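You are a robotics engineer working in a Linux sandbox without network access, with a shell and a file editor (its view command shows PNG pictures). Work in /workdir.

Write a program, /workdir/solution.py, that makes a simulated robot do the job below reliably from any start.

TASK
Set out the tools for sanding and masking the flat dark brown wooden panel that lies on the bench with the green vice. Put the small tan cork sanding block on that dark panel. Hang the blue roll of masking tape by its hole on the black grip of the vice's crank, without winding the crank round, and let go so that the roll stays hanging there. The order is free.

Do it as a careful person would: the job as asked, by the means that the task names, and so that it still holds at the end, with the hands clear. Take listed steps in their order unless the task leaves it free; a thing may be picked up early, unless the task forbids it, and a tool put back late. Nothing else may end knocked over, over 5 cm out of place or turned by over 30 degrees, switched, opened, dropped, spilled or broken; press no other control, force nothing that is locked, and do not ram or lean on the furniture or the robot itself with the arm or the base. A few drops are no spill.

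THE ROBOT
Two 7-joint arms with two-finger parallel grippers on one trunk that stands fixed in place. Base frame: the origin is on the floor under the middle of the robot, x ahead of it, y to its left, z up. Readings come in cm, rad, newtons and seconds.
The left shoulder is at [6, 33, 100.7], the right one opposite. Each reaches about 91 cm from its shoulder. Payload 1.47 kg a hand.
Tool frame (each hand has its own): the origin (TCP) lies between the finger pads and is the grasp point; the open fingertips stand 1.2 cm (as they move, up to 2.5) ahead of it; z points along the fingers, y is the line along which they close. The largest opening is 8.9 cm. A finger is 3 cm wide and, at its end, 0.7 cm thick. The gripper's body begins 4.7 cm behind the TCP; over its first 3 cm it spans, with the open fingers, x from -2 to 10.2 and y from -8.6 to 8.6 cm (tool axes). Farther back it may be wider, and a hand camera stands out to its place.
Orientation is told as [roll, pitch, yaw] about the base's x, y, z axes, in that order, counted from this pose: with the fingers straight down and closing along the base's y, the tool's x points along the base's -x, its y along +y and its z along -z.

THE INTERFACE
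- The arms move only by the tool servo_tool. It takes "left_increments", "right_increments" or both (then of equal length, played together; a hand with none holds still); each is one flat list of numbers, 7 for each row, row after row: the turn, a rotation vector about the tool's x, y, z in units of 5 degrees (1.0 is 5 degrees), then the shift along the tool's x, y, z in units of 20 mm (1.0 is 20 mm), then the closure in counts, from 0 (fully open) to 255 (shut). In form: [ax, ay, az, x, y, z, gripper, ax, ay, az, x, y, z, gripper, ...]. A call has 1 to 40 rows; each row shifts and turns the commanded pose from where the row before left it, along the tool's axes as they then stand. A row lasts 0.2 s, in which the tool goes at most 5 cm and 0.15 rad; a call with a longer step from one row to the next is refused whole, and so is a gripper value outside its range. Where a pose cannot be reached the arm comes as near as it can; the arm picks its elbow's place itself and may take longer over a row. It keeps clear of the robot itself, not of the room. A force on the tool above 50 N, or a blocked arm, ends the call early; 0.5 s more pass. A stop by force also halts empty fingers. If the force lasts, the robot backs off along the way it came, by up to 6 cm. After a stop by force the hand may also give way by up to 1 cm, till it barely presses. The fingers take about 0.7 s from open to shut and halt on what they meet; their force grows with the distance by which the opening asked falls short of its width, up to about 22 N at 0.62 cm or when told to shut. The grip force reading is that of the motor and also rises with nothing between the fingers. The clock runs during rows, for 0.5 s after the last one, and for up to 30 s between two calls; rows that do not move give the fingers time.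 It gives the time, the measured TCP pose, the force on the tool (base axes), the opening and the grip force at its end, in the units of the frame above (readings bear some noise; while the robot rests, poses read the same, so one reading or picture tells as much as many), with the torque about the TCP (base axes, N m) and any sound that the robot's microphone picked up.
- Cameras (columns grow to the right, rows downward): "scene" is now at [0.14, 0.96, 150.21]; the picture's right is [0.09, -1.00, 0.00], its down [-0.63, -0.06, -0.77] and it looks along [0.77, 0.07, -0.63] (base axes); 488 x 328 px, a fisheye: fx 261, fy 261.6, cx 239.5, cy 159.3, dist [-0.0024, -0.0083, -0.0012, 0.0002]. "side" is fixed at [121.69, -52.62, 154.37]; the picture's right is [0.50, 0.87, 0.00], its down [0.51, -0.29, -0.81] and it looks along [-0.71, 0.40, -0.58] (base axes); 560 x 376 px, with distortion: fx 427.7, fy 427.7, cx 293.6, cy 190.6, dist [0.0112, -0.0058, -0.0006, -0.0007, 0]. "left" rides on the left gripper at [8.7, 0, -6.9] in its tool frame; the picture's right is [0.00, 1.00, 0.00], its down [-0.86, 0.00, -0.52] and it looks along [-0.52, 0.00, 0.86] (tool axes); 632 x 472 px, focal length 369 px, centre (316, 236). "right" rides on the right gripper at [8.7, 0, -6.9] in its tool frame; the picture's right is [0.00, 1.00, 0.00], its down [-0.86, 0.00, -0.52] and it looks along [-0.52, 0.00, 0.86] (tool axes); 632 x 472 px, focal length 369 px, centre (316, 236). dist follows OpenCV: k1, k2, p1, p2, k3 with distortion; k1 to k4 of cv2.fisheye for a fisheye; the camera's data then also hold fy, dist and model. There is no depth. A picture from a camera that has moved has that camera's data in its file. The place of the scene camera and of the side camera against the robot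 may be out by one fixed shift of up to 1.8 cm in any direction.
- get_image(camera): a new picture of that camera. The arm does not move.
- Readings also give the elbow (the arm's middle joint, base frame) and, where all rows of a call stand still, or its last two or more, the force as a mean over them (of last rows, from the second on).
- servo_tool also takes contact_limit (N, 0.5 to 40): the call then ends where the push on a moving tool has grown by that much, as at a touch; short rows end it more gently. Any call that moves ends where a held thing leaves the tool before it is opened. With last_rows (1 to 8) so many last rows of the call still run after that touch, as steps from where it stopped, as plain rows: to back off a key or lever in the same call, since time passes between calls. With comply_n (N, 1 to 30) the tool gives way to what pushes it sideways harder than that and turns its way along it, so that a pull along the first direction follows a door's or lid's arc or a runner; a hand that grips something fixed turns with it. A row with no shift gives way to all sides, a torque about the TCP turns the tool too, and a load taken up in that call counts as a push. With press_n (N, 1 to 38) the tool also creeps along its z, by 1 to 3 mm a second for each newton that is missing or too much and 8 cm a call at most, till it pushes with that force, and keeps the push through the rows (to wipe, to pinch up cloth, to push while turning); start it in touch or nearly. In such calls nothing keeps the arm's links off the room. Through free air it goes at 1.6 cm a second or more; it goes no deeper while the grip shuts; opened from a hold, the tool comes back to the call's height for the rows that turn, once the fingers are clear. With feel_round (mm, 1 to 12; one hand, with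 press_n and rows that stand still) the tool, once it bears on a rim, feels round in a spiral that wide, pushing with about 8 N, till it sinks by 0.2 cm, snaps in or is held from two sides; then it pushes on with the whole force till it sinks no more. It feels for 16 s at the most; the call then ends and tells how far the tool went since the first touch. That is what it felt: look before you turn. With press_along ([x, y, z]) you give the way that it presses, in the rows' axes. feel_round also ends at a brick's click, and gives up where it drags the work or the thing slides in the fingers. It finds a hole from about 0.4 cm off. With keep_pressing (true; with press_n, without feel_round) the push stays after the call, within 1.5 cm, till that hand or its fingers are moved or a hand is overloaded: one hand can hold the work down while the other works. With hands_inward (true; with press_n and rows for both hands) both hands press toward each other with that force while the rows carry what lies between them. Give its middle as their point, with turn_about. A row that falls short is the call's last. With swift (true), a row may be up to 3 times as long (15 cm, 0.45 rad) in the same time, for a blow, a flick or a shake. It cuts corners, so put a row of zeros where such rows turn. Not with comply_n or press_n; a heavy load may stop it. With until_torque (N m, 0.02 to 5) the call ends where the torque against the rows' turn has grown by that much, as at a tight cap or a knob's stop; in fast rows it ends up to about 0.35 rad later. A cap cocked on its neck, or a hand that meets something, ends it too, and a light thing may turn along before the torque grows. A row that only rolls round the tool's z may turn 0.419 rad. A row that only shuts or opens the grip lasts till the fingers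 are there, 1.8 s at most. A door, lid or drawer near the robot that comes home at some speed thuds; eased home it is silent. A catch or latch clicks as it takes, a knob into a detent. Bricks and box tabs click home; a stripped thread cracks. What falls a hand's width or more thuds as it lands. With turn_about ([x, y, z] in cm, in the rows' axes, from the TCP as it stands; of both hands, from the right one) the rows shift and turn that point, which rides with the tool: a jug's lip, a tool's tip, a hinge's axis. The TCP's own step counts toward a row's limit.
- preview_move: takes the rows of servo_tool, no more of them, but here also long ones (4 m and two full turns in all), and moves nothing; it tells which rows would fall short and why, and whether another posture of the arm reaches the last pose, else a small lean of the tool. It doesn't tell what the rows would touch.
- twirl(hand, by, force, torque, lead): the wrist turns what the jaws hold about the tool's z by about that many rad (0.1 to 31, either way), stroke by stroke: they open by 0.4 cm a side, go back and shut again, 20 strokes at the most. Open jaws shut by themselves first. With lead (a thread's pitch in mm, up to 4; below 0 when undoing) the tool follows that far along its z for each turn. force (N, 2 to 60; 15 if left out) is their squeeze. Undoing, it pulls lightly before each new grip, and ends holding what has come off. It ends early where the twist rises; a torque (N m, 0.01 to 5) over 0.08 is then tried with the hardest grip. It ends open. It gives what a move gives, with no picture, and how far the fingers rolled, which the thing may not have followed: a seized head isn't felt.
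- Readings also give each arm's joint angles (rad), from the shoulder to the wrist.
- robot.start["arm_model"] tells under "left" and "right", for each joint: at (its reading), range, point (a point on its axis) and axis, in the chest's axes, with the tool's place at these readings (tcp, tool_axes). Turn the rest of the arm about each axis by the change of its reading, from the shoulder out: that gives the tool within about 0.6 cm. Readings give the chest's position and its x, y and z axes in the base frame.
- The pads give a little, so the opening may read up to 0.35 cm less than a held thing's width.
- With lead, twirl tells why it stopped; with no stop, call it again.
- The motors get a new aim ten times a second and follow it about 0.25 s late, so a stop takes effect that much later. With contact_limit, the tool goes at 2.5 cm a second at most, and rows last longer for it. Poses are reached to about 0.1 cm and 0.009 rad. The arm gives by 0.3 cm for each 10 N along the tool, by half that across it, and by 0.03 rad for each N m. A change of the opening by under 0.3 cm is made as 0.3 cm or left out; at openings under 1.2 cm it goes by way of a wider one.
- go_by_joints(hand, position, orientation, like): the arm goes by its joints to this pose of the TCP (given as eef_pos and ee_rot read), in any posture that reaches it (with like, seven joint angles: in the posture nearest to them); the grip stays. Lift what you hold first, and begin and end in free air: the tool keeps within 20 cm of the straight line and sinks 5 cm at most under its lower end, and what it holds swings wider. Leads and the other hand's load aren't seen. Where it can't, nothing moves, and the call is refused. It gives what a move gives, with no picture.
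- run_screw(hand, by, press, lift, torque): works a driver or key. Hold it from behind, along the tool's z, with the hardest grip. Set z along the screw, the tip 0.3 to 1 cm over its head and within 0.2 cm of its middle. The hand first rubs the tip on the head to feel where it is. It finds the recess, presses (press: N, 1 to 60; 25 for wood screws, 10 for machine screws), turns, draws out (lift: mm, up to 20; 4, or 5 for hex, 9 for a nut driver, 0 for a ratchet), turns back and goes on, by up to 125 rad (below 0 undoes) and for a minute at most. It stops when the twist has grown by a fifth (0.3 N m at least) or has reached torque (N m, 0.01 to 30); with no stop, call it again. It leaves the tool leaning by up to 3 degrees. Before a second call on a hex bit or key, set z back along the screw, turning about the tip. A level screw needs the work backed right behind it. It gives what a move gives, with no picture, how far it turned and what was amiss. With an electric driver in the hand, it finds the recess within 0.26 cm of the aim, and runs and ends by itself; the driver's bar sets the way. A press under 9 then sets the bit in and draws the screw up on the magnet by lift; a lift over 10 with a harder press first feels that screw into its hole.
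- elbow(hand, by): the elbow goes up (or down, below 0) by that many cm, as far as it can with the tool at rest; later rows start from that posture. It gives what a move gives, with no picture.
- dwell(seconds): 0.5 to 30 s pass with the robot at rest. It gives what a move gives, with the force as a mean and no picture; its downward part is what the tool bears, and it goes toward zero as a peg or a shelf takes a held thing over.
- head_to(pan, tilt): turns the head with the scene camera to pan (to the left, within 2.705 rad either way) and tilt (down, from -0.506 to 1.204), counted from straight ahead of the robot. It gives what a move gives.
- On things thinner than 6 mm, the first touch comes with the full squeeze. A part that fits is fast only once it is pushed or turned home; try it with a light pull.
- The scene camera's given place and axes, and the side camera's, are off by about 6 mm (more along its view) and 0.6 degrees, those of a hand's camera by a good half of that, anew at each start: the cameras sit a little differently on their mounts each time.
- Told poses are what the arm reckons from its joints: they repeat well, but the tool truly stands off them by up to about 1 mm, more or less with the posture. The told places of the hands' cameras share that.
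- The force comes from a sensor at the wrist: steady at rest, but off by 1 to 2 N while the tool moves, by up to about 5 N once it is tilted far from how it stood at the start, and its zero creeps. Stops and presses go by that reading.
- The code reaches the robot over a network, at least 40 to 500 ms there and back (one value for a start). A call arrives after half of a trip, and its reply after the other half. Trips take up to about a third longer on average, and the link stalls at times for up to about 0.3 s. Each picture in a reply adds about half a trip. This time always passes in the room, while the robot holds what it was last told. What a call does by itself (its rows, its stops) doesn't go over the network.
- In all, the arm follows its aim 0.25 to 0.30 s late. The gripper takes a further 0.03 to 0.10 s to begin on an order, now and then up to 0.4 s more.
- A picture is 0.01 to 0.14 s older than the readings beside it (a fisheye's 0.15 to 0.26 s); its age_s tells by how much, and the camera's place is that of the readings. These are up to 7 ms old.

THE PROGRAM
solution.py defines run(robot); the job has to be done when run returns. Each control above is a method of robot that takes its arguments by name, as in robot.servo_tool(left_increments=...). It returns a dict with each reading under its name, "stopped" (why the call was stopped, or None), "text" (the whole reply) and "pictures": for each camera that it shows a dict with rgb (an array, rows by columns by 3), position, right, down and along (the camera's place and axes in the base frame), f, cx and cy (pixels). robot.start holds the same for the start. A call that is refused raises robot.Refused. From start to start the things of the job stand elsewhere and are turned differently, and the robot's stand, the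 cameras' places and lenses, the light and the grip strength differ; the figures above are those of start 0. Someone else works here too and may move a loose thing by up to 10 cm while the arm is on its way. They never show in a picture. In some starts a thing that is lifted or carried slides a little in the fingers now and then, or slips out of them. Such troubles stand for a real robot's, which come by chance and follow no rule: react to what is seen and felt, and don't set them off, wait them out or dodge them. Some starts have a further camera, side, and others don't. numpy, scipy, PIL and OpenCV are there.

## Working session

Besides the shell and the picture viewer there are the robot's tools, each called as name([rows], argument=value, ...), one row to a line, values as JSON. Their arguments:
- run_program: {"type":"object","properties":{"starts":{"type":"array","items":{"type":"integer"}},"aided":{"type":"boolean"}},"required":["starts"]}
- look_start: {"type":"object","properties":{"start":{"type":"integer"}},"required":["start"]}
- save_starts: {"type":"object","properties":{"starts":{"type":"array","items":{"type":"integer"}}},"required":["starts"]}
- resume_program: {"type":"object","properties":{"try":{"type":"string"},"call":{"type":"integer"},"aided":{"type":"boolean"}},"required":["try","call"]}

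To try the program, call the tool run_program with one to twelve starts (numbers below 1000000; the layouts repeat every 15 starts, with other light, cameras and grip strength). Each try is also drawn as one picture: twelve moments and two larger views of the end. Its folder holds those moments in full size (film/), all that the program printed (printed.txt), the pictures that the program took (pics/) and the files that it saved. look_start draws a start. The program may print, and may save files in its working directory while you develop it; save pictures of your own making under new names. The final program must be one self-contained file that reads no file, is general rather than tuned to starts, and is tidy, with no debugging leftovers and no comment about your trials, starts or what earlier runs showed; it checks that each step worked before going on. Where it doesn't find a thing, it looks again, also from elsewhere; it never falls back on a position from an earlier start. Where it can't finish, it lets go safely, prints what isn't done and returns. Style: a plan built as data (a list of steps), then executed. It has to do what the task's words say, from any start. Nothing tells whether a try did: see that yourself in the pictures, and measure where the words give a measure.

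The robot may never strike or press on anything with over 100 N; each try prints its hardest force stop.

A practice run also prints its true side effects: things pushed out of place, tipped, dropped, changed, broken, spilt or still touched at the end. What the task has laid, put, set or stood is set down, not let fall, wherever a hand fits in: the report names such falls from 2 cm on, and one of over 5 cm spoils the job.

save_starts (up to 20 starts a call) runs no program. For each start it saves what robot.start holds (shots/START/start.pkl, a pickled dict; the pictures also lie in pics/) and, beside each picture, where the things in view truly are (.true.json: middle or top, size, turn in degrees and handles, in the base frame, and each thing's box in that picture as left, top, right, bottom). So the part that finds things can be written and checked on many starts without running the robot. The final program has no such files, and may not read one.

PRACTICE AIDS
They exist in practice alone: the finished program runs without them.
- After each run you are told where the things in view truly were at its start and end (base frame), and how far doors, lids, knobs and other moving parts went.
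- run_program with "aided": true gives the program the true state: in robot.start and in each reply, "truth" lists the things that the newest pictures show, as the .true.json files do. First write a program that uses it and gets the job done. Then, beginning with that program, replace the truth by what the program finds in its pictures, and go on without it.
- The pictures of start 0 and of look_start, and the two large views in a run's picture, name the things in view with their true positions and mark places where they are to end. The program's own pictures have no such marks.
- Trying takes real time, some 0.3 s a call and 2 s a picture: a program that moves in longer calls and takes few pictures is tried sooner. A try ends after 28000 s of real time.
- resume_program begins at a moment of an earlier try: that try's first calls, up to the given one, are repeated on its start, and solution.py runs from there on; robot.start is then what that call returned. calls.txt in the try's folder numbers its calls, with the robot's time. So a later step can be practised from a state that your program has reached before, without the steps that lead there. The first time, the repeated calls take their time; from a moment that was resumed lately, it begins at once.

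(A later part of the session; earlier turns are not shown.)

View /workdir/v/a.png

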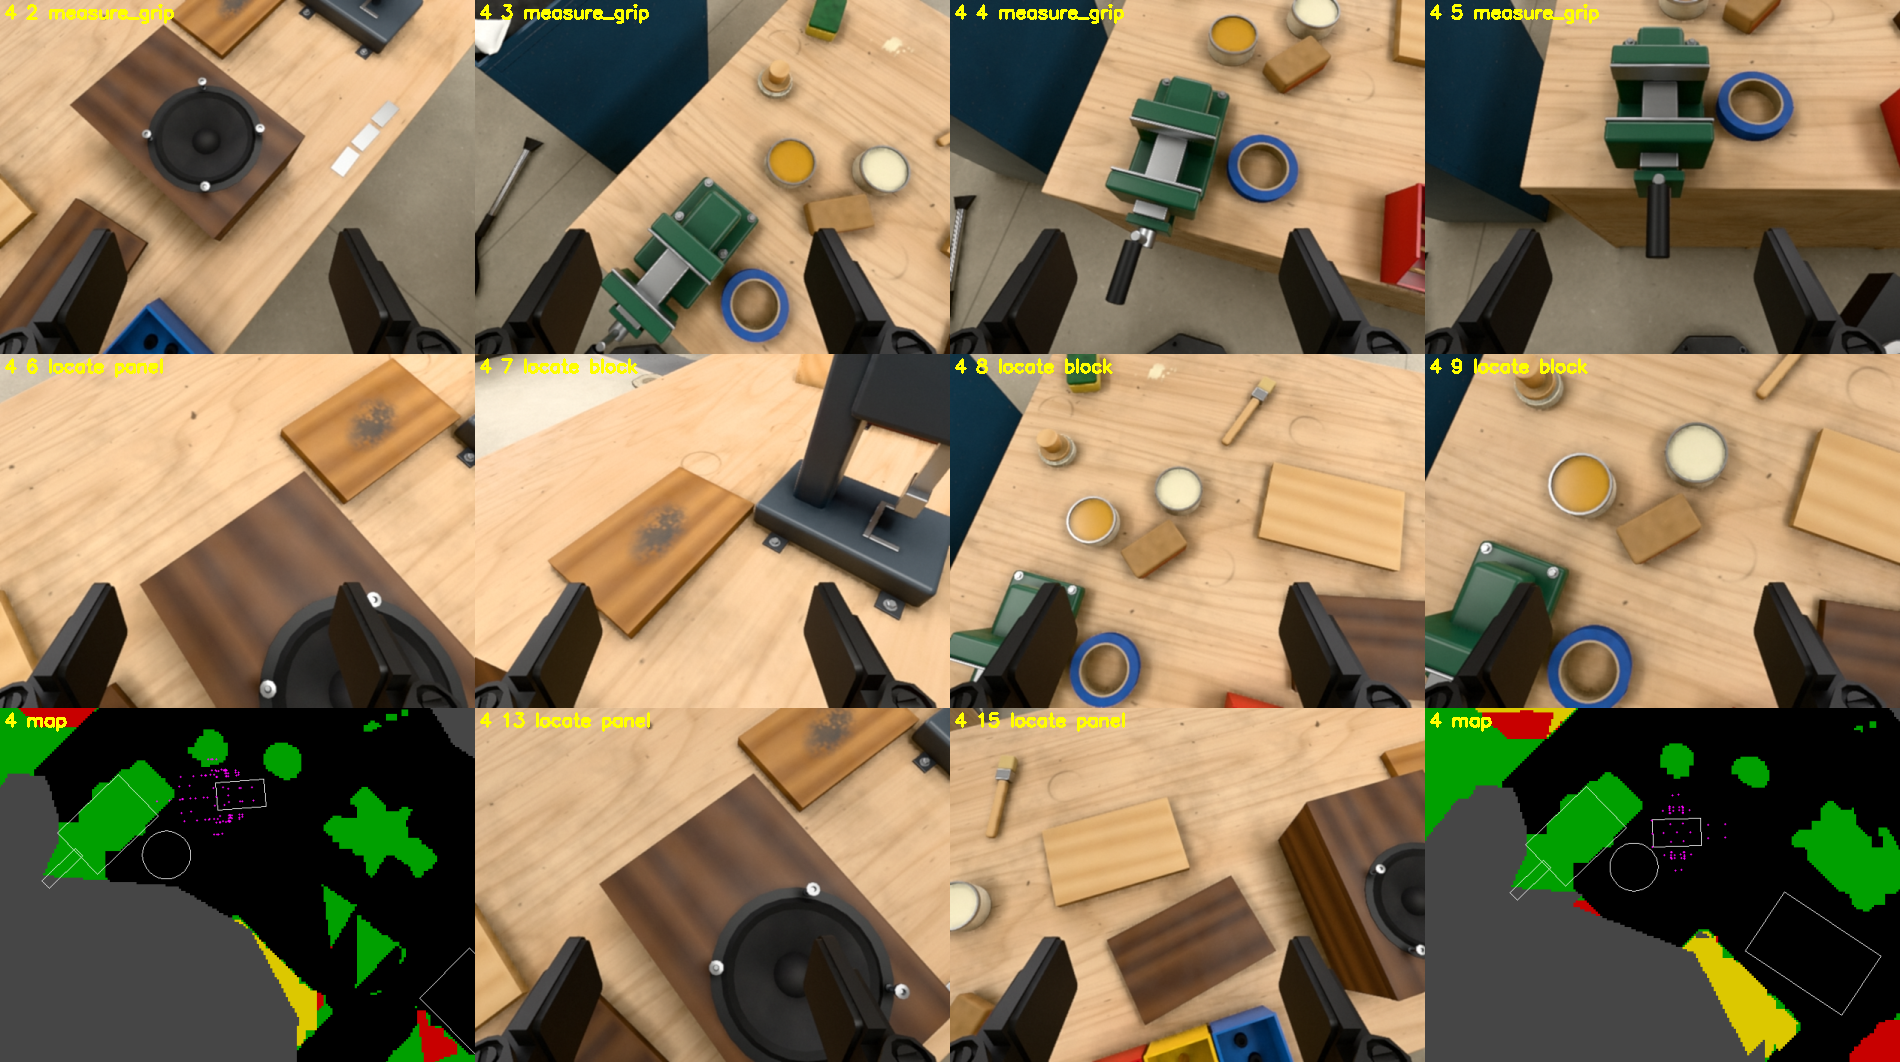

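```bash
cd /workdir && cat p0_head.py p1_vision.py
```

```text
"""Put the cork sanding block on the dark panel and hang the roll of masking tape on the grip of the vice's crank.

Lengths are in cm and angles in rad, in the robot's base frame.  The job is the list PLAN at the end of this file.
"""
from collections import namedtuple
from itertools import groupby, product

import cv2
import numpy as np
from scipy.spatial.transform import Rotation

# The workshop's things.  The vice is measured from the middle of its crank's grip.
BENCH_Z = 88.0
BLOCK_SIZE = np.array([11.0, 6.2, 3.4])
PANEL_SIZE = np.array([26.0, 16.0, 1.8])
ROLL_RADIUS, ROLL_CORE, ROLL_HOLE, ROLL_WIDTH = 5.4, 4.0, 3.75, 2.5
GRIP_RADIUS, GRIP_LENGTH, GRIP_HEIGHT = 1.1, 7.0, 12.0
VICE_MIDDLE, VICE_SIZE = np.array([16.0, 0.0, -5.5]), np.array([19.0, 13.0, 13.0])
BENCH_EDGE = 7.0

# The robot's arms and hands.
REACH, WRIST_BACK, WRIST_OFFSET = 64.0, 24.7, 7.6
OPEN = 8.88
CAMERA_PLACE = np.array([8.7, 0.0, -6.9])
CAMERA_ALONG = np.array([-0.515, 0.0, 0.857])
STRAIGHT_DOWN = np.diag([-1.0, 1.0, -1.0])
UP = np.array([0.0, 0.0, 1.0])


class Trouble(Exception):
    """A step did not work."""


class Missing(Trouble):
    """A thing shows nowhere within reach."""


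# ---------------------------------------------------------------- geometry

class Pose(namedtuple("Pose", "p R")):
    """A place p and axes R (as columns)."""

    def points(self, local):
        return np.asarray(local) @ self.R.T + self.p

    def local(self, points):
        return (np.asarray(points) - self.p) @ self.R

    def times(self, other):
        return Pose(self.points(other.p), self.R @ other.R)

    def inverse(self):
        return Pose(-self.p @ self.R, self.R.T)

    def raised(self, by):
        return Pose(self.p + by * UP, self.R)

    def towards(self, other, share):
        return Pose(self.p + share * (other.p - self.p), self.R @ turn(share * turn_of(self.R.T @ other.R)))

    def gap(self, other):
        """The distance and the angle to another pose."""
        return np.linalg.norm(other.p - self.p), np.linalg.norm(turn_of(self.R.T @ other.R))

    @property
    def yaw(self):
        """The way that x heads when y is level and z is up."""
        return yaw_of(self.R[:, 1]) - np.pi / 2


def turn(vector):
    return cv2.Rodrigues(np.asarray(vector, float))[0]


def turn_of(R):
    return Rotation.from_matrix(R).as_rotvec()


def heading(yaw):
    return np.array([np.cos(yaw), np.sin(yaw), 0.0])


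def yaw_of(v):
    return np.arctan2(v[1], v[0])


def wrap(angle, period=2 * np.pi):
    return (angle + period / 2) % period - period / 2


def at_height(p, z):
    return np.array([p[0], p[1], z])


def level(p, yaw):
    return Pose(np.asarray(p, float), turn(yaw * UP))


def leaning(yaw, lean):
    """Tool axes with the camera on the side of yaw and the fingers raised that way from straight down by lean."""
    return turn(yaw * UP) @ turn([0, -lean, 0]) @ np.diag([1.0, -1.0, -1.0])


def yaw_and_lean(R):
    return yaw_of(R[:, 1]) + np.pi / 2, np.arctan2(R[2, 0], -R[2, 2])


def ramp(value, zero, one):
    return np.clip((value - zero) / (one - zero), 0, 1)


def corners(size):
    return np.array(list(product(*[(-s / 2, s / 2) for s in size])))


def circle(radius, z, count=40):
    a = np.linspace(0, 2 * np.pi, count, endpoint=False)
    return np.column_stack([radius * np.cos(a), radius * np.sin(a), np.full(count, z)])


def cylinder(radius, length):
    return np.vstack([circle(radius, -length / 2), circle(radius, length / 2)])


def fingertip(opening):
    """How far the fingertips stand ahead of the TCP."""
    return np.interp(opening, [2.0, 4.0, 6.1, 7.5, OPEN], [2.5, 2.4, 2.05, 1.7, 1.2])


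def finger_parts(opening):
    """The fingers' tips, pads and knuckles as convex sets of points in the tool frame."""
    pad, tip = opening / 2, fingertip(opening)
    knuckle = np.interp(opening, [2.0, OPEN], [5.9, 8.5])
    profiles = [(1.5, [(pad, tip), (pad + 0.65, tip), (pad, tip - 1.0), (pad + 0.65, tip - 1.0)]),
                (1.5, [(pad, tip - 1.0), (pad + 1.1, tip - 1.0), (pad, tip - 4.3), (pad + 1.3, tip - 4.3)]),
                (1.4, [(pad, tip - 4.3), (pad + 1.5, tip - 4.6), (min(pad, 2.0), -4.7), (pad + 1.5, -4.7)]),
                (0.7, [(pad + 1.3, tip - 4.3), (knuckle, tip - 6.7), (knuckle, tip - 7.9), (5.0, -8.0)])]
    return [np.array([(x, side * y, z) for x in (-half, half) for y, z in profile])
            for side in (-1, 1) for half, profile in profiles]


def balls(points, radius=0.0):
    points = np.reshape(points, (-1, 3))
    return np.column_stack([points, np.full(len(points), radius)])


def hand_balls(*openings):
    """The fingers at these openings, the gripper's body, the camera and the wrist as balls in the tool frame."""
    return np.vstack([
        balls(np.unique(np.vstack([part for opening in openings for part in finger_parts(opening)]), axis=0)),
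        balls(list(product((-3, 3), (-5, 0, 5), (-5, -9.5, -14))), 0.4),
        balls(list(product([-5.6], (-3, 0, 3), (-8, -11.7))), 0.4),
        balls(list(product((7, 10.8), (-1.5, 1.5), (-6, -10))), 0.4),
        balls([(0, 0, -18), (0, 0, -22.5), (0, 0, -27)], 4.8)])


# ---------------------------------------------------------------- seeing

Shape = namedtuple("Shape", "colour hulls hole", defaults=[None])
SHAPES = {
    "block": Shape("block", [np.vstack([corners(BLOCK_SIZE - [0.8, 0.7, 0]), corners(BLOCK_SIZE - [0.2, 0.1, 0.8])])]),
    "panel": Shape("walnut", [corners(PANEL_SIZE)]),
    "roll": Shape("blue", [cylinder(ROLL_RADIUS, ROLL_WIDTH)], circle(ROLL_CORE, ROLL_WIDTH / 2)),
    "grip": Shape("black", [cylinder(GRIP_RADIUS, GRIP_LENGTH)[:, [2, 0, 1]]]),
}
VICE = Shape("green", [corners(VICE_SIZE) + VICE_MIDDLE, corners([GRIP_LENGTH + 3.5, 2.4, 2.4]) + [1.75, 0, 0]])
OPEN_FINGERS = Shape("dark", [corners([3, 0.65, 4]) + [0, side * (OPEN + 0.65) / 2, fingertip(OPEN) - 2]
                              for side in (-1, 1)])

Fit = namedtuple("Fit", "pose support seen")


class Grid:
    """Square cells on a level plane; rows run along x and columns along y."""

    def __init__(self, middle, half, cell):
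        self.cell, self.origin = cell, np.asarray(middle[:2], float) - half
        steps = np.arange(int(2 * half / cell) + 1) * cell
        self.xy = np.stack(np.meshgrid(steps, steps, indexing="ij"), -1) + self.origin
        self.size = self.xy.shape[:2]

    def points(self, z):
        return np.dstack([self.xy, np.full(self.size, z)])

    def index(self, points):
        return (np.asarray(points)[..., :2] - self.origin) / self.cell


def convex_mask(size, outlines, grow=0):
    mask = np.zeros(size, np.uint8)
    for outline in outlines:
        cv2.fillConvexPoly(mask, cv2.convexHull(np.clip(outline, -5e3, 5e3).round().astype(np.int32)), 1)
    return cv2.dilate(mask, np.ones((2 * grow + 1,) * 2, np.uint8)) > 0


class View:
    """A hand camera's picture, with maps (0 to 1) of where it is clear and where it shows each material."""

    def __init__(self, picture, bench_tone=None):
        self.camera = Pose(np.array(picture["position"], float),
                           np.column_stack([picture["right"], picture["down"], picture["along"]]))
        self.focal, self.centre = picture["f"], np.array([picture["cx"], picture["cy"]])
        self.size = picture["rgb"].shape[:2]
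        self.maps = {"clear": np.ones(self.size, np.float32)}
        log = np.log(cv2.GaussianBlur(picture["rgb"].astype(np.float32), (0, 0), 1.0) + 4)
        tone = np.dstack([log[..., 1], log[..., 0] - log[..., 1], log[..., 1] - log[..., 2]])
        self.bench_tone = self.measure_bench(tone) if bench_tone is None else bench_tone
        self.add_materials(tone)

    @staticmethod
    def measure_bench(tone):
        """The bench top's brightness and two colour ratios: the picture's commonest light warm tone."""
        tones = tone[::4, ::4].reshape(-1, 3)
        warm = tones[(tones[:, 1] > 0.05) & (tones[:, 1] < 0.45) & (tones[:, 2] > 0.08) & (tones[:, 2] < 0.6)]
        if len(warm) < 0.1 * len(tones):
            raise Trouble("the bench is not in view")
        return np.median(warm[warm[:, 0] > np.percentile(warm[:, 0], 95) - 0.25], axis=0).astype(np.float32)

    def add_materials(self, tone):
        """Red and yellow are counted from the colour that the bench has in a shadow of the same depth."""
        light, red, yellow = np.moveaxis(tone - self.bench_tone, -1, 0)
        blue = ramp(-red - yellow, 0.55, 0.85) * ramp(-yellow, 0.35, 0.55)
        green = ramp(-red, 0.3, 0.5) * ramp(yellow, -0.25, -0.12)
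        neutral = ramp(np.abs(red + 0.15), 0.3, 0.2) * ramp(np.abs(yellow + 0.2), 0.5, 0.35)
        shade = np.clip(-light, 0, 1.3)
        red, yellow = red - 0.12 * shade, yellow - 0.38 * shade ** 2
        block = ramp(yellow + np.clip(red - 0.1, 0, 1), 0.05, 0.15) * ramp(light, -0.08, -0.2) * ramp(red, -0.12, -0.06)
        bright = np.maximum.reduce([blue, ramp(red, 0.35, 0.55), ramp(yellow, 0.5, 0.7)])
        self.maps.update(
            blue=blue, green=green, block=block, bright=bright, dark=ramp(light, -0.6, -1.2),
            cork=block * ramp(yellow, 0.5, 0.35) * ramp(red, 0.25, 0.15) * ramp(light, -1.2, -0.95),
            walnut=(ramp(light, -0.4, -0.65) * ramp(yellow - red, 0.0, -0.15)
                    * ramp(red, -0.2, -0.1) * ramp(red, 0.5, 0.35)),
            black=ramp(light, -0.65, -0.95) * np.maximum(neutral, ramp(light, -2.2, -2.6) * (1 - green)),
            other=1 - ramp(np.abs(yellow), 0.1 + 0.1 * shade, 0.06 + 0.1 * shade) * ramp(np.abs(red), 0.09, 0.05))

    def project(self, points):
        local = self.camera.local(points)
        return self.centre + self.focal * local[..., :2] / np.maximum(local[..., 2:], 1e-3)

    def covered_by(self, hulls, pose, grow):
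        """The pixels behind these convex sets of points."""
        return convex_mask(self.size, [self.project(pose.points(hull)) for hull in hulls], grow)

    def read(self, name, pixels):
        image = self.maps[name] if isinstance(name, str) else np.float32(name)
        return cv2.remap(image, np.clip(pixels, -9, 9999).astype(np.float32), None, cv2.INTER_LINEAR)

    def sample(self, name, points):
        """A map's values where these points (rows by columns by 3) are seen; 0 outside the picture."""
        return self.read(name, self.project(points))

    def outline(self, shape, pose):
        """Points (in the shape's frame) on the border of its colour, and the outward direction in the picture."""
        loops = [(hull[cv2.convexHull(np.float32(self.project(pose.points(hull))), returnPoints=False)[:, 0]], 1)
                 for hull in shape.hulls]
        if shape.hole is not None:
            loops.append((shape.hole * [1, 1, np.sign(pose.local(self.camera.p)[2])], -1))
        points, normals = [], []
        for loop, outward in loops:
            loop = np.vstack([loop, loop[:1]])
            way = np.r_[0, np.cumsum(np.linalg.norm(np.diff(loop, axis=0), axis=1))]
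            here, ahead = (np.column_stack([np.interp((np.arange(72) + lead) * way[-1] / 72, way, c) for c in loop.T])
                           for lead in (0.5, 0.6))
            pixels = self.project(pose.points(here))
            normal = (self.project(pose.points(ahead)) - pixels)[:, ::-1] * [1, -1]
            normal /= np.linalg.norm(normal, axis=1, keepdims=True) + 1e-9
            points.append(here)
            normals.append(normal * outward * np.sign(np.sum(normal * (pixels - pixels.mean(0)))))
        return np.vstack(points), np.vstack(normals)

    def edges(self, shape, pose, span):
        """For each outline point: its normal, how far out the nearest border is, how sharp, and whether in sight."""
        points, normals = self.outline(shape, pose)
        scale = self.focal / np.linalg.norm(pose.p - self.camera.p)
        reach, width = int(span * scale) + 2, int(np.clip(0.3 * scale, 2, 6))
        steps = np.arange(-reach - width, reach + width) + 0.5
        pixels = self.project(pose.points(points))[:, None] + steps[:, None] * normals[:, None]
        colour, clear = (np.cumsum(np.pad(self.read(name, pixels), ((0, 0), (1, 0))), 1) / width
                         for name in (shape.colour, "clear"))
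        clear = clear[:, 2 * width:] - clear[:, :-2 * width] > 1.98
        drop = (2 * colour[:, width:-width] - colour[:, :-2 * width] - colour[:, 2 * width:]) * clear
        offsets = np.arange(-reach, reach + 1)
        best = np.argmax(drop * (1 - 0.3 * np.abs(offsets) / reach), 1)
        return points, normals / scale, offsets[best] / scale, drop[np.arange(len(best)), best], clear[:, reach]


def fit_outline(view, shape, guess, slack, spans=(1.5, 1.0, 0.6, 0.4, 0.3)):
    """Lays the shape's outline on the borders in the view, looking for them within ever smaller spans.

    slack tells how far the guess may be out: three shifts along and three turns about the shape's own axes.
    """
    slack, change = np.asarray(slack, float), np.zeros(6)

    def posed(by):
        return guess.times(Pose(by[:3] * slack[:3], turn(by[3:] * slack[3:])))

    def across(by):
        return np.sum(view.project(posed(by).points(points)) * normals, 1)

    for span in spans:
        points, normals, offset, sharpness, in_sight = view.edges(shape, posed(change), span)
        target = across(change) + offset
        for _ in range(3):
            now = across(change)
            slope = np.column_stack([across(change + 1e-3 * e) - now for e in np.eye(6)]) / 1e-3
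            weight = ramp(sharpness, 0.2, 0.6) / (1 + ((target - now) / (0.4 * span)) ** 2) / 0.3 ** 2
            change = change + np.linalg.solve(slope.T @ (slope * weight[:, None]) + np.eye(6),
                                              slope.T @ (weight * (target - now)) - change)
    agrees = in_sight & (sharpness > 0.3) & (np.abs(target - across(change)) < 0.3)
    return Fit(posed(change), agrees.sum() / max(in_sight.sum(), 1), in_sight.mean())


def best_matches(view, grid, z, pattern, half, yaws, count=3):
    """Searches the level plane z for a pattern: a list of (map, region, weight) for places x, y in its own frame."""
    spots = grid.points(z)
    clear = view.sample("clear", spots)
    local = Grid([0, 0], np.ceil(half / grid.cell) * grid.cell + 1e-6, grid.cell).xy
    layers, scores = {}, []
    for yaw in yaws:
        score = 0
        for name, region, weight in pattern(local @ heading(yaw)[:2], local @ heading(yaw + np.pi / 2)[:2]):
            if name not in layers:
                layers[name] = view.sample(name, spots) * clear + 0.3 * (1 - clear)
            score = score + cv2.filter2D(layers[name], -1, np.float32(region * weight / region.sum()))
        scores.append(score)
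    top, which = np.max(scores, 0), np.argmax(scores, 0)
    matches = []
    for _ in range(count):
        cell = np.unravel_index(np.argmax(top), top.shape)
        matches.append((top[cell], level(spots[cell], yaws[which[cell]])))
        top[np.linalg.norm(grid.xy - grid.xy[cell], axis=-1) < 4] = -1
    return matches


def slab_pattern(name, size):
    def pattern(x, y):
        out = np.maximum(np.abs(x) - size[0] / 2, np.abs(y) - size[1] / 2)
        border = (out > 0.4) & (out < 2.0)
        return [(name, out < -0.2, 1.0), (name, border, -1.0), ("black", border, -0.3)]
    return pattern


def roll_pattern(x, y):
    r = np.hypot(x, y)
    return [("blue", (r > ROLL_CORE + 0.2) & (r < ROLL_RADIUS - 0.2), 1.0),
            ("blue", r < ROLL_HOLE - 0.5, -0.6), ("blue", (r > ROLL_RADIUS + 1) & (r < ROLL_RADIUS + 2.5), -0.6)]


def crank_pattern(x, y):
    """The black grip with the green jaws behind it."""
    def box(first, last, half_width):
        return (x > first) & (x < last) & (np.abs(y) < half_width)

    grip = box(-GRIP_LENGTH / 2, GRIP_LENGTH / 2, GRIP_RADIUS)
    return [("black", grip, 0.5), ("black", box(-5.5, 2.5, 3) & ~grip, -0.4),
            ("green", box(7.5, 10, 5), 0.3), ("green", box(18.5, 21, 4), 0.2), ("green", box(-8, 0, 8) & ~grip, -0.3)]


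Lying = namedtuple("Lying", "pattern half height yaws")
LYING = {
    "panel": Lying(slab_pattern("walnut", PANEL_SIZE), 18, PANEL_SIZE[2], np.arange(30) * np.pi / 30),
    "block": Lying(slab_pattern("cork", BLOCK_SIZE), 9, BLOCK_SIZE[2], np.arange(18) * np.pi / 18),
    "roll": Lying(roll_pattern, 8, ROLL_WIDTH, [0.0]),
}


def find_lying(view, name, near, within, floor=BENCH_Z):
    """The pose of a thing that lies flat at the height floor, or None."""
    pattern, half, height, yaws = LYING[name]
    grid = Grid(near, within + half, 0.4 if within < 30 else 0.6)
    best, merit = None, 1.1
    for score, top in best_matches(view, grid, floor + height, pattern, half, yaws):
        if score > 0.35:
            fit = fit_outline(view, SHAPES[name], top.raised(-height / 2), [2, 2, 0, 0, 0, 0.2 * (len(yaws) > 1)])
            if fit.seen > 0.45 and fit.support > 0.55 and score + fit.support > merit:
                best, merit = fit.pose, score + fit.support
    return best


def find_vice(view):
    """Roughly where the grip is, judging by the largest green thing in view, or None."""
    grid = Grid(view.camera.p, 60, 1.0)
    green = cv2.GaussianBlur(view.sample("green", grid.points(BENCH_Z + GRIP_HEIGHT / 2)), (0, 0), 5)
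    cell = np.unravel_index(np.argmax(green), green.shape)
    if green[cell] < 0.3:
        return None
    yaw = yaw_of(grid.xy[cell])
    return level(at_height(grid.xy[cell], BENCH_Z + GRIP_HEIGHT) - VICE_MIDDLE[0] * heading(yaw), yaw)


def find_grip(view, rough):
    """The pose of the crank's grip, with x towards the vice, or None."""
    yaws = rough.yaw + np.radians(np.arange(-60, 61, 4))
    fits = [fit_outline(view, SHAPES["grip"], pose, [1, 1, 0, 0, 0, 0.1], (0.8, 0.6, 0.4, 0.3))
            for score, pose in best_matches(view, Grid(rough.p, 40, 0.4), rough.p[2], crank_pattern, 22, yaws)
            if score > 0.45]
    return next((fit.pose for fit in fits if fit.seen > 0.6 and fit.support > 0.5), None)
```

```bash
cd /workdir && cat p2_arm.py
```

```text
# ---------------------------------------------------------------- moving

class Arm:
    """One arm with its gripper and its camera."""

    def __init__(self, robot, side):
        self.robot, self.side, self.reading = robot, side, robot.start
        chest = Pose(np.array(robot.start["chest position"]), np.array(robot.start["chest axes"]).T)
        self.shoulder = chest.points(robot.start["arm_model"][side]["point"][1])
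        self.outward = 1 if side == "left" else -1
        self.closure = 0.0
        self.bench_tone = None
        self.camera_errors = []

    @property
    def pose(self):
        axes = Rotation.from_euler("xyz", self.reading[self.side + "_ee_rot"]).as_matrix() @ STRAIGHT_DOWN
        return Pose(np.array(self.reading[self.side + "_eef_pos"]), axes)

    @property
    def opening(self):
        return self.reading[self.side + "_width"]

    @property
    def rest(self):
        """A pose high up and out of the other arm's way."""
        yaw = 0.55 * self.outward
        return Pose(at_height(self.shoulder + 36 * heading(yaw), BENCH_Z + 40), leaning(yaw, 0.3))

    def bearing(self, place):
        return yaw_of(place - self.shoulder)

    def wrist(self, places, fingers):
        """The wrist's middle for places of the TCP and directions of the fingers."""
        back = places - WRIST_BACK * fingers
        inward = self.shoulder - back
        inward = inward - np.sum(inward * fingers, -1, keepdims=True) * fingers
        return back + WRIST_OFFSET * inward / np.linalg.norm(inward, axis=-1, keepdims=True)

    def stretch(self, hand):
        return np.linalg.norm(self.wrist(hand.p, hand.R[..., 2]) - self.shoulder, axis=-1)

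    def within_reach(self, hand):
        """The pose, drawn level towards the shoulder as far as need be."""
        places = hand.p - np.arange(0, 30, 0.25)[:, None] * heading(self.bearing(hand.p))
        return Pose(places[np.argmax(self.stretch(Pose(places, hand.R)) <= REACH)], hand.R)

    def viewpoint(self, target, distance, yaw=None, lean=0.65):
        """The pose nearest to this lean from which the camera looks at the target."""
        for lean in np.arange(lean, 1.3, 0.05):
            axes = leaning(self.bearing(target) if yaw is None else yaw, lean)
            hand = Pose(target - axes @ (distance * CAMERA_ALONG + CAMERA_PLACE), axes)
            if self.stretch(hand) < REACH - 2:
                break
        return self.within_reach(hand)

    def rows(self, path, speed):
        """Rows for servo_tool that ease along a path of poses."""
        path = [self.pose, *path]
        gaps = np.array([a.gap(b) for a, b in zip(path, path[1:])])
        way = np.r_[0, np.cumsum(np.max(gaps / [3.0, 0.1], 1) + 1e-6)]
        time = np.linspace(0, 1, min(int(1.4 * way[-1] / speed) + 2, 40) + 1)
        marks = np.interp((0.3 * time + 0.7 * time ** 2 * (3 - 2 * time)) * way[-1], way, np.arange(len(path)))
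        legs = np.minimum(marks.astype(int), len(path) - 2)
        stops = [path[leg].towards(path[leg + 1], mark - leg) for leg, mark in zip(legs, marks)]
        steps = [a.inverse().times(b) for a, b in zip(stops, stops[1:])]
        return [float(x) for step in steps for x in (*np.degrees(turn_of(step.R)) / 5, *step.p / 2, self.closure)]

    def servo(self, rows, **options):
        self.reading = self.robot.servo_tool(**{self.side + "_increments": rows}, **options)

    def move(self, *path, speed=1.0, touch=None):
        """Moves through these poses.  With touch (N) it tells whether a contact ended the move."""
        self.servo(self.rows(path, speed), **({"contact_limit": touch} if touch else {}))
        if self.reading["stopped"]:
            if touch and "force" in self.reading["stopped"]:
                return True
            raise Trouble(self.reading["stopped"])
        distance, angle = self.pose.gap(path[-1])
        if distance > 0.8 or angle > 0.06:
            raise Trouble(f"the {self.side} arm fell short of its aim")
        return False

    def feel(self, goal, touch, expected=0.0, speed=1.0):
        """Moves towards the goal until something is felt, and tells how far from it that was (None if nothing was).

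        The force reading is unsteady on the move, so a touch farther out than expected counts only when it recurs.
        """
        short = np.inf
        for _ in range(6):
            if not self.move(goal, speed=speed, touch=touch):
                return None
            before, short = short, self.pose.gap(goal)[0]
            if short < expected or before - short < 0.3:
                break
            speed = 0.15
        return short

    def swing(self, hand):
        """Goes by the joints to a pose in free air, with the elbow up.  Tells whether the robot found a way."""
        posture = [-self.outward * self.bearing(hand.p), 0.0, 0.0, 1.5, 0.0, 1.0, 0.0]
        orientation = Rotation.from_matrix(hand.R @ STRAIGHT_DOWN).as_euler("xyz")
        try:
            self.reading = self.robot.go_by_joints(hand=self.side, position=hand.p.tolist(),
                                                   orientation=orientation.tolist(), like=[float(q) for q in posture])
        except self.robot.Refused:
            return False
        if self.reading["stopped"]:
            raise Trouble(self.reading["stopped"])
        return True

    def grip(self, opening):
        """Drives the fingers to this opening and returns the one that they reach."""
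        self.closure = float(np.interp(opening, [0, 1.89, 3.68, 5.4, 7.2, OPEN], [255, 200, 150, 100, 50, 0]))
        self.servo([0.0] * 6 + [self.closure])
        return self.opening

    def look(self):
        """A new view.  Where the open fingers show well, they tell how the camera truly sits on the hand."""
        view = View(self.robot.get_image(camera=self.side)["pictures"][self.side], self.bench_tone)
        self.bench_tone, hand = view.bench_tone, self.pose
        if self.opening > OPEN - 0.1:
            fit = fit_outline(view, OPEN_FINGERS, hand, [0.5, 0.5, 0.5, 0, 0, 0], (1.0, 0.6, 0.3, 0.15, 0.1))
            if fit.support > 0.72:
                self.camera_errors.append(hand.local(fit.pose.p))
        if self.camera_errors:
            view.camera = Pose(view.camera.p - hand.R @ np.median(self.camera_errors, 0), view.camera.R)
        view.maps["clear"][view.covered_by(finger_parts(self.opening), hand, 10 if self.camera_errors else 20)] = 0
        return view


class BenchMap:
    """How high the things on the bench stand, judged by their colour and their width as seen from above."""

    KINDS = [("other", 4.5, 1.5), ("dark", 18.0, 8.5), ("bright", 7.5, 8.5)]
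    UNSEEN = 7.6

    def __init__(self):
        self.grid = Grid([45, -25], 90, 0.5)
        self.heights = np.full(self.grid.size, self.UNSEEN)

    def add(self, view, things):
        """Enters what the view shows beside these known things.  An upright thing shows at its foot and at its top."""
        clear, known = view.maps["clear"] > 0.5, np.zeros(view.size, bool)
        for name, pose in things.items():
            if name == "grip":
                clear &= ~view.covered_by(VICE.hulls, pose, 4)
            else:
                known |= view.covered_by(SHAPES[name].hulls, pose, 5)
        feet, heights = self.grid.points(BENCH_Z), np.zeros(self.grid.size)
        for colour, height, width in self.KINDS:
            free = ((view.maps[colour] < 0.5) | known) & clear
            taken = np.uint8(np.maximum(view.sample(free, feet), view.sample(free, feet + height * UP)) < 0.5)
            for operation, size in ((cv2.MORPH_OPEN, 1.0), (cv2.MORPH_CLOSE, 2.0), (cv2.MORPH_OPEN, width)):
                kernel = np.ones((int(size / self.grid.cell) | 1,) * 2, np.uint8)
                taken = cv2.morphologyEx(taken, operation, kernel)
            heights[taken > 0] = height
        steep = np.linalg.norm(self.grid.xy - view.camera.p[:2], axis=-1) < view.camera.p[2] - BENCH_Z
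        seen = steep & (cv2.erode(view.sample(clear, feet), np.ones((5, 5), np.uint8)) > 0.99)
        self.heights[seen] = heights[seen]

    def obstacles(self, things, floor):
        """All that stands higher than floor, with these known things."""
        heights = self.heights.copy()
        if "grip" in things:
            heights[things["grip"].local(self.grid.points(BENCH_Z))[..., 0] < BENCH_EDGE] = 0
        for name, pose in things.items():
            for hull in (VICE if name == "grip" else SHAPES[name]).hulls:
                points = pose.points(hull)
                heights[convex_mask(self.grid.size, [self.grid.index(points)[:, ::-1]])] = points[:, 2].max() - BENCH_Z
        return Obstacles(self.grid, BENCH_Z + heights, floor)


class Obstacles:
    """Upright obstacles: for each of their tops, a map of the level distance (below 0 inside)."""

    def __init__(self, grid, tops, floor):
        self.grid, self.layers = grid, []
        for top in np.unique(tops[tops > floor + 0.1]):
            outside, inside = (cv2.distanceTransform(np.uint8(mask), cv2.DIST_L2, 5)
                               for mask in (tops != top, tops == top))
            self.layers.append((top, (outside - inside - 0.5 * np.sign(outside - inside)) * grid.cell))

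    def distance(self, points):
        row, column = np.moveaxis(np.clip(np.rint(self.grid.index(points)), 0, self.grid.size[0] - 1).astype(int), -1, 0)
        nearest = np.full(row.shape, 99.0)
        for top, beside in self.layers:
            a, b = beside[row, column], points[..., 2] - top
            nearest = np.minimum(nearest, np.hypot(np.maximum(a, 0), np.maximum(b, 0)) + np.minimum(np.maximum(a, b), 0))
        return nearest

    def room(self, arm, hands, body):
        """For stacked poses of the hand: the least gap that these balls and the forearm leave."""
        points = hands.p[:, None] + body[:, :3] @ np.swapaxes(hands.R, 1, 2)
        wrist = arm.wrist(hands.p, hands.R[..., 2])[:, None]
        forearm = wrist + np.array([[0], [0.15], [0.3]]) * (arm.shoulder + 15 * UP - wrist)
        return np.minimum((self.distance(points) - body[:, 3]).min(1), self.distance(forearm).min(1) - 5.5)


def stacked(poses):
    return Pose(np.array([pose.p for pose in poses]), np.array([pose.R for pose in poses]))


def route(arm, goal, body, obstacles, gap=2.0):
    """The lowest path to the goal that keeps this gap; the hand turns by way of facing away from the shoulder."""
    start, shares, lifts = arm.pose, np.linspace(0, 1, 15), np.arange(0, 24, 1.5)
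    (yaw0, lean0), (yaw1, lean1) = yaw_and_lean(start.R), yaw_and_lean(goal.R)
    bearing = arm.bearing((start.p + goal.p) / 2)
    yaw0, yaw1 = (bearing + wrap(arm.bearing(p) - bearing) + wrap(yaw - arm.bearing(p))
                  for yaw, p in ((yaw0, start.p), (yaw1, goal.p)))
    across = np.cross(UP, goal.p - start.p)
    options = []
    for bow in (0, 0.2, -0.2, 0.4, -0.4):
        line = [Pose(start.p + s * (goal.p - start.p) + bow * np.sin(np.pi * s) * across,
                     leaning(yaw0 + s * (yaw1 - yaw0), lean0 + s * (lean1 - lean0))) for s in shares]
        hands = stacked([arm.within_reach(hand.raised(lift)) for hand in line for lift in lifts])
        fits = (obstacles.room(arm, hands, body) > gap).reshape(len(line), -1)
        need = np.where(fits.any(1), lifts[fits.argmax(1)], lifts[-1])
        need = np.maximum.reduce([need, np.r_[need[1:], 0], np.r_[0, need[:-1]]])
        need = np.minimum(np.maximum.accumulate(need), np.maximum.accumulate(need[::-1])[::-1])
        path = [arm.within_reach(hand.raised(lift)) for hand, lift in zip(line, need)]
        options.append((need.mean() + 4 * abs(bow), path))
    return [*min(options, key=lambda option: option[0])[1], goal]
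```

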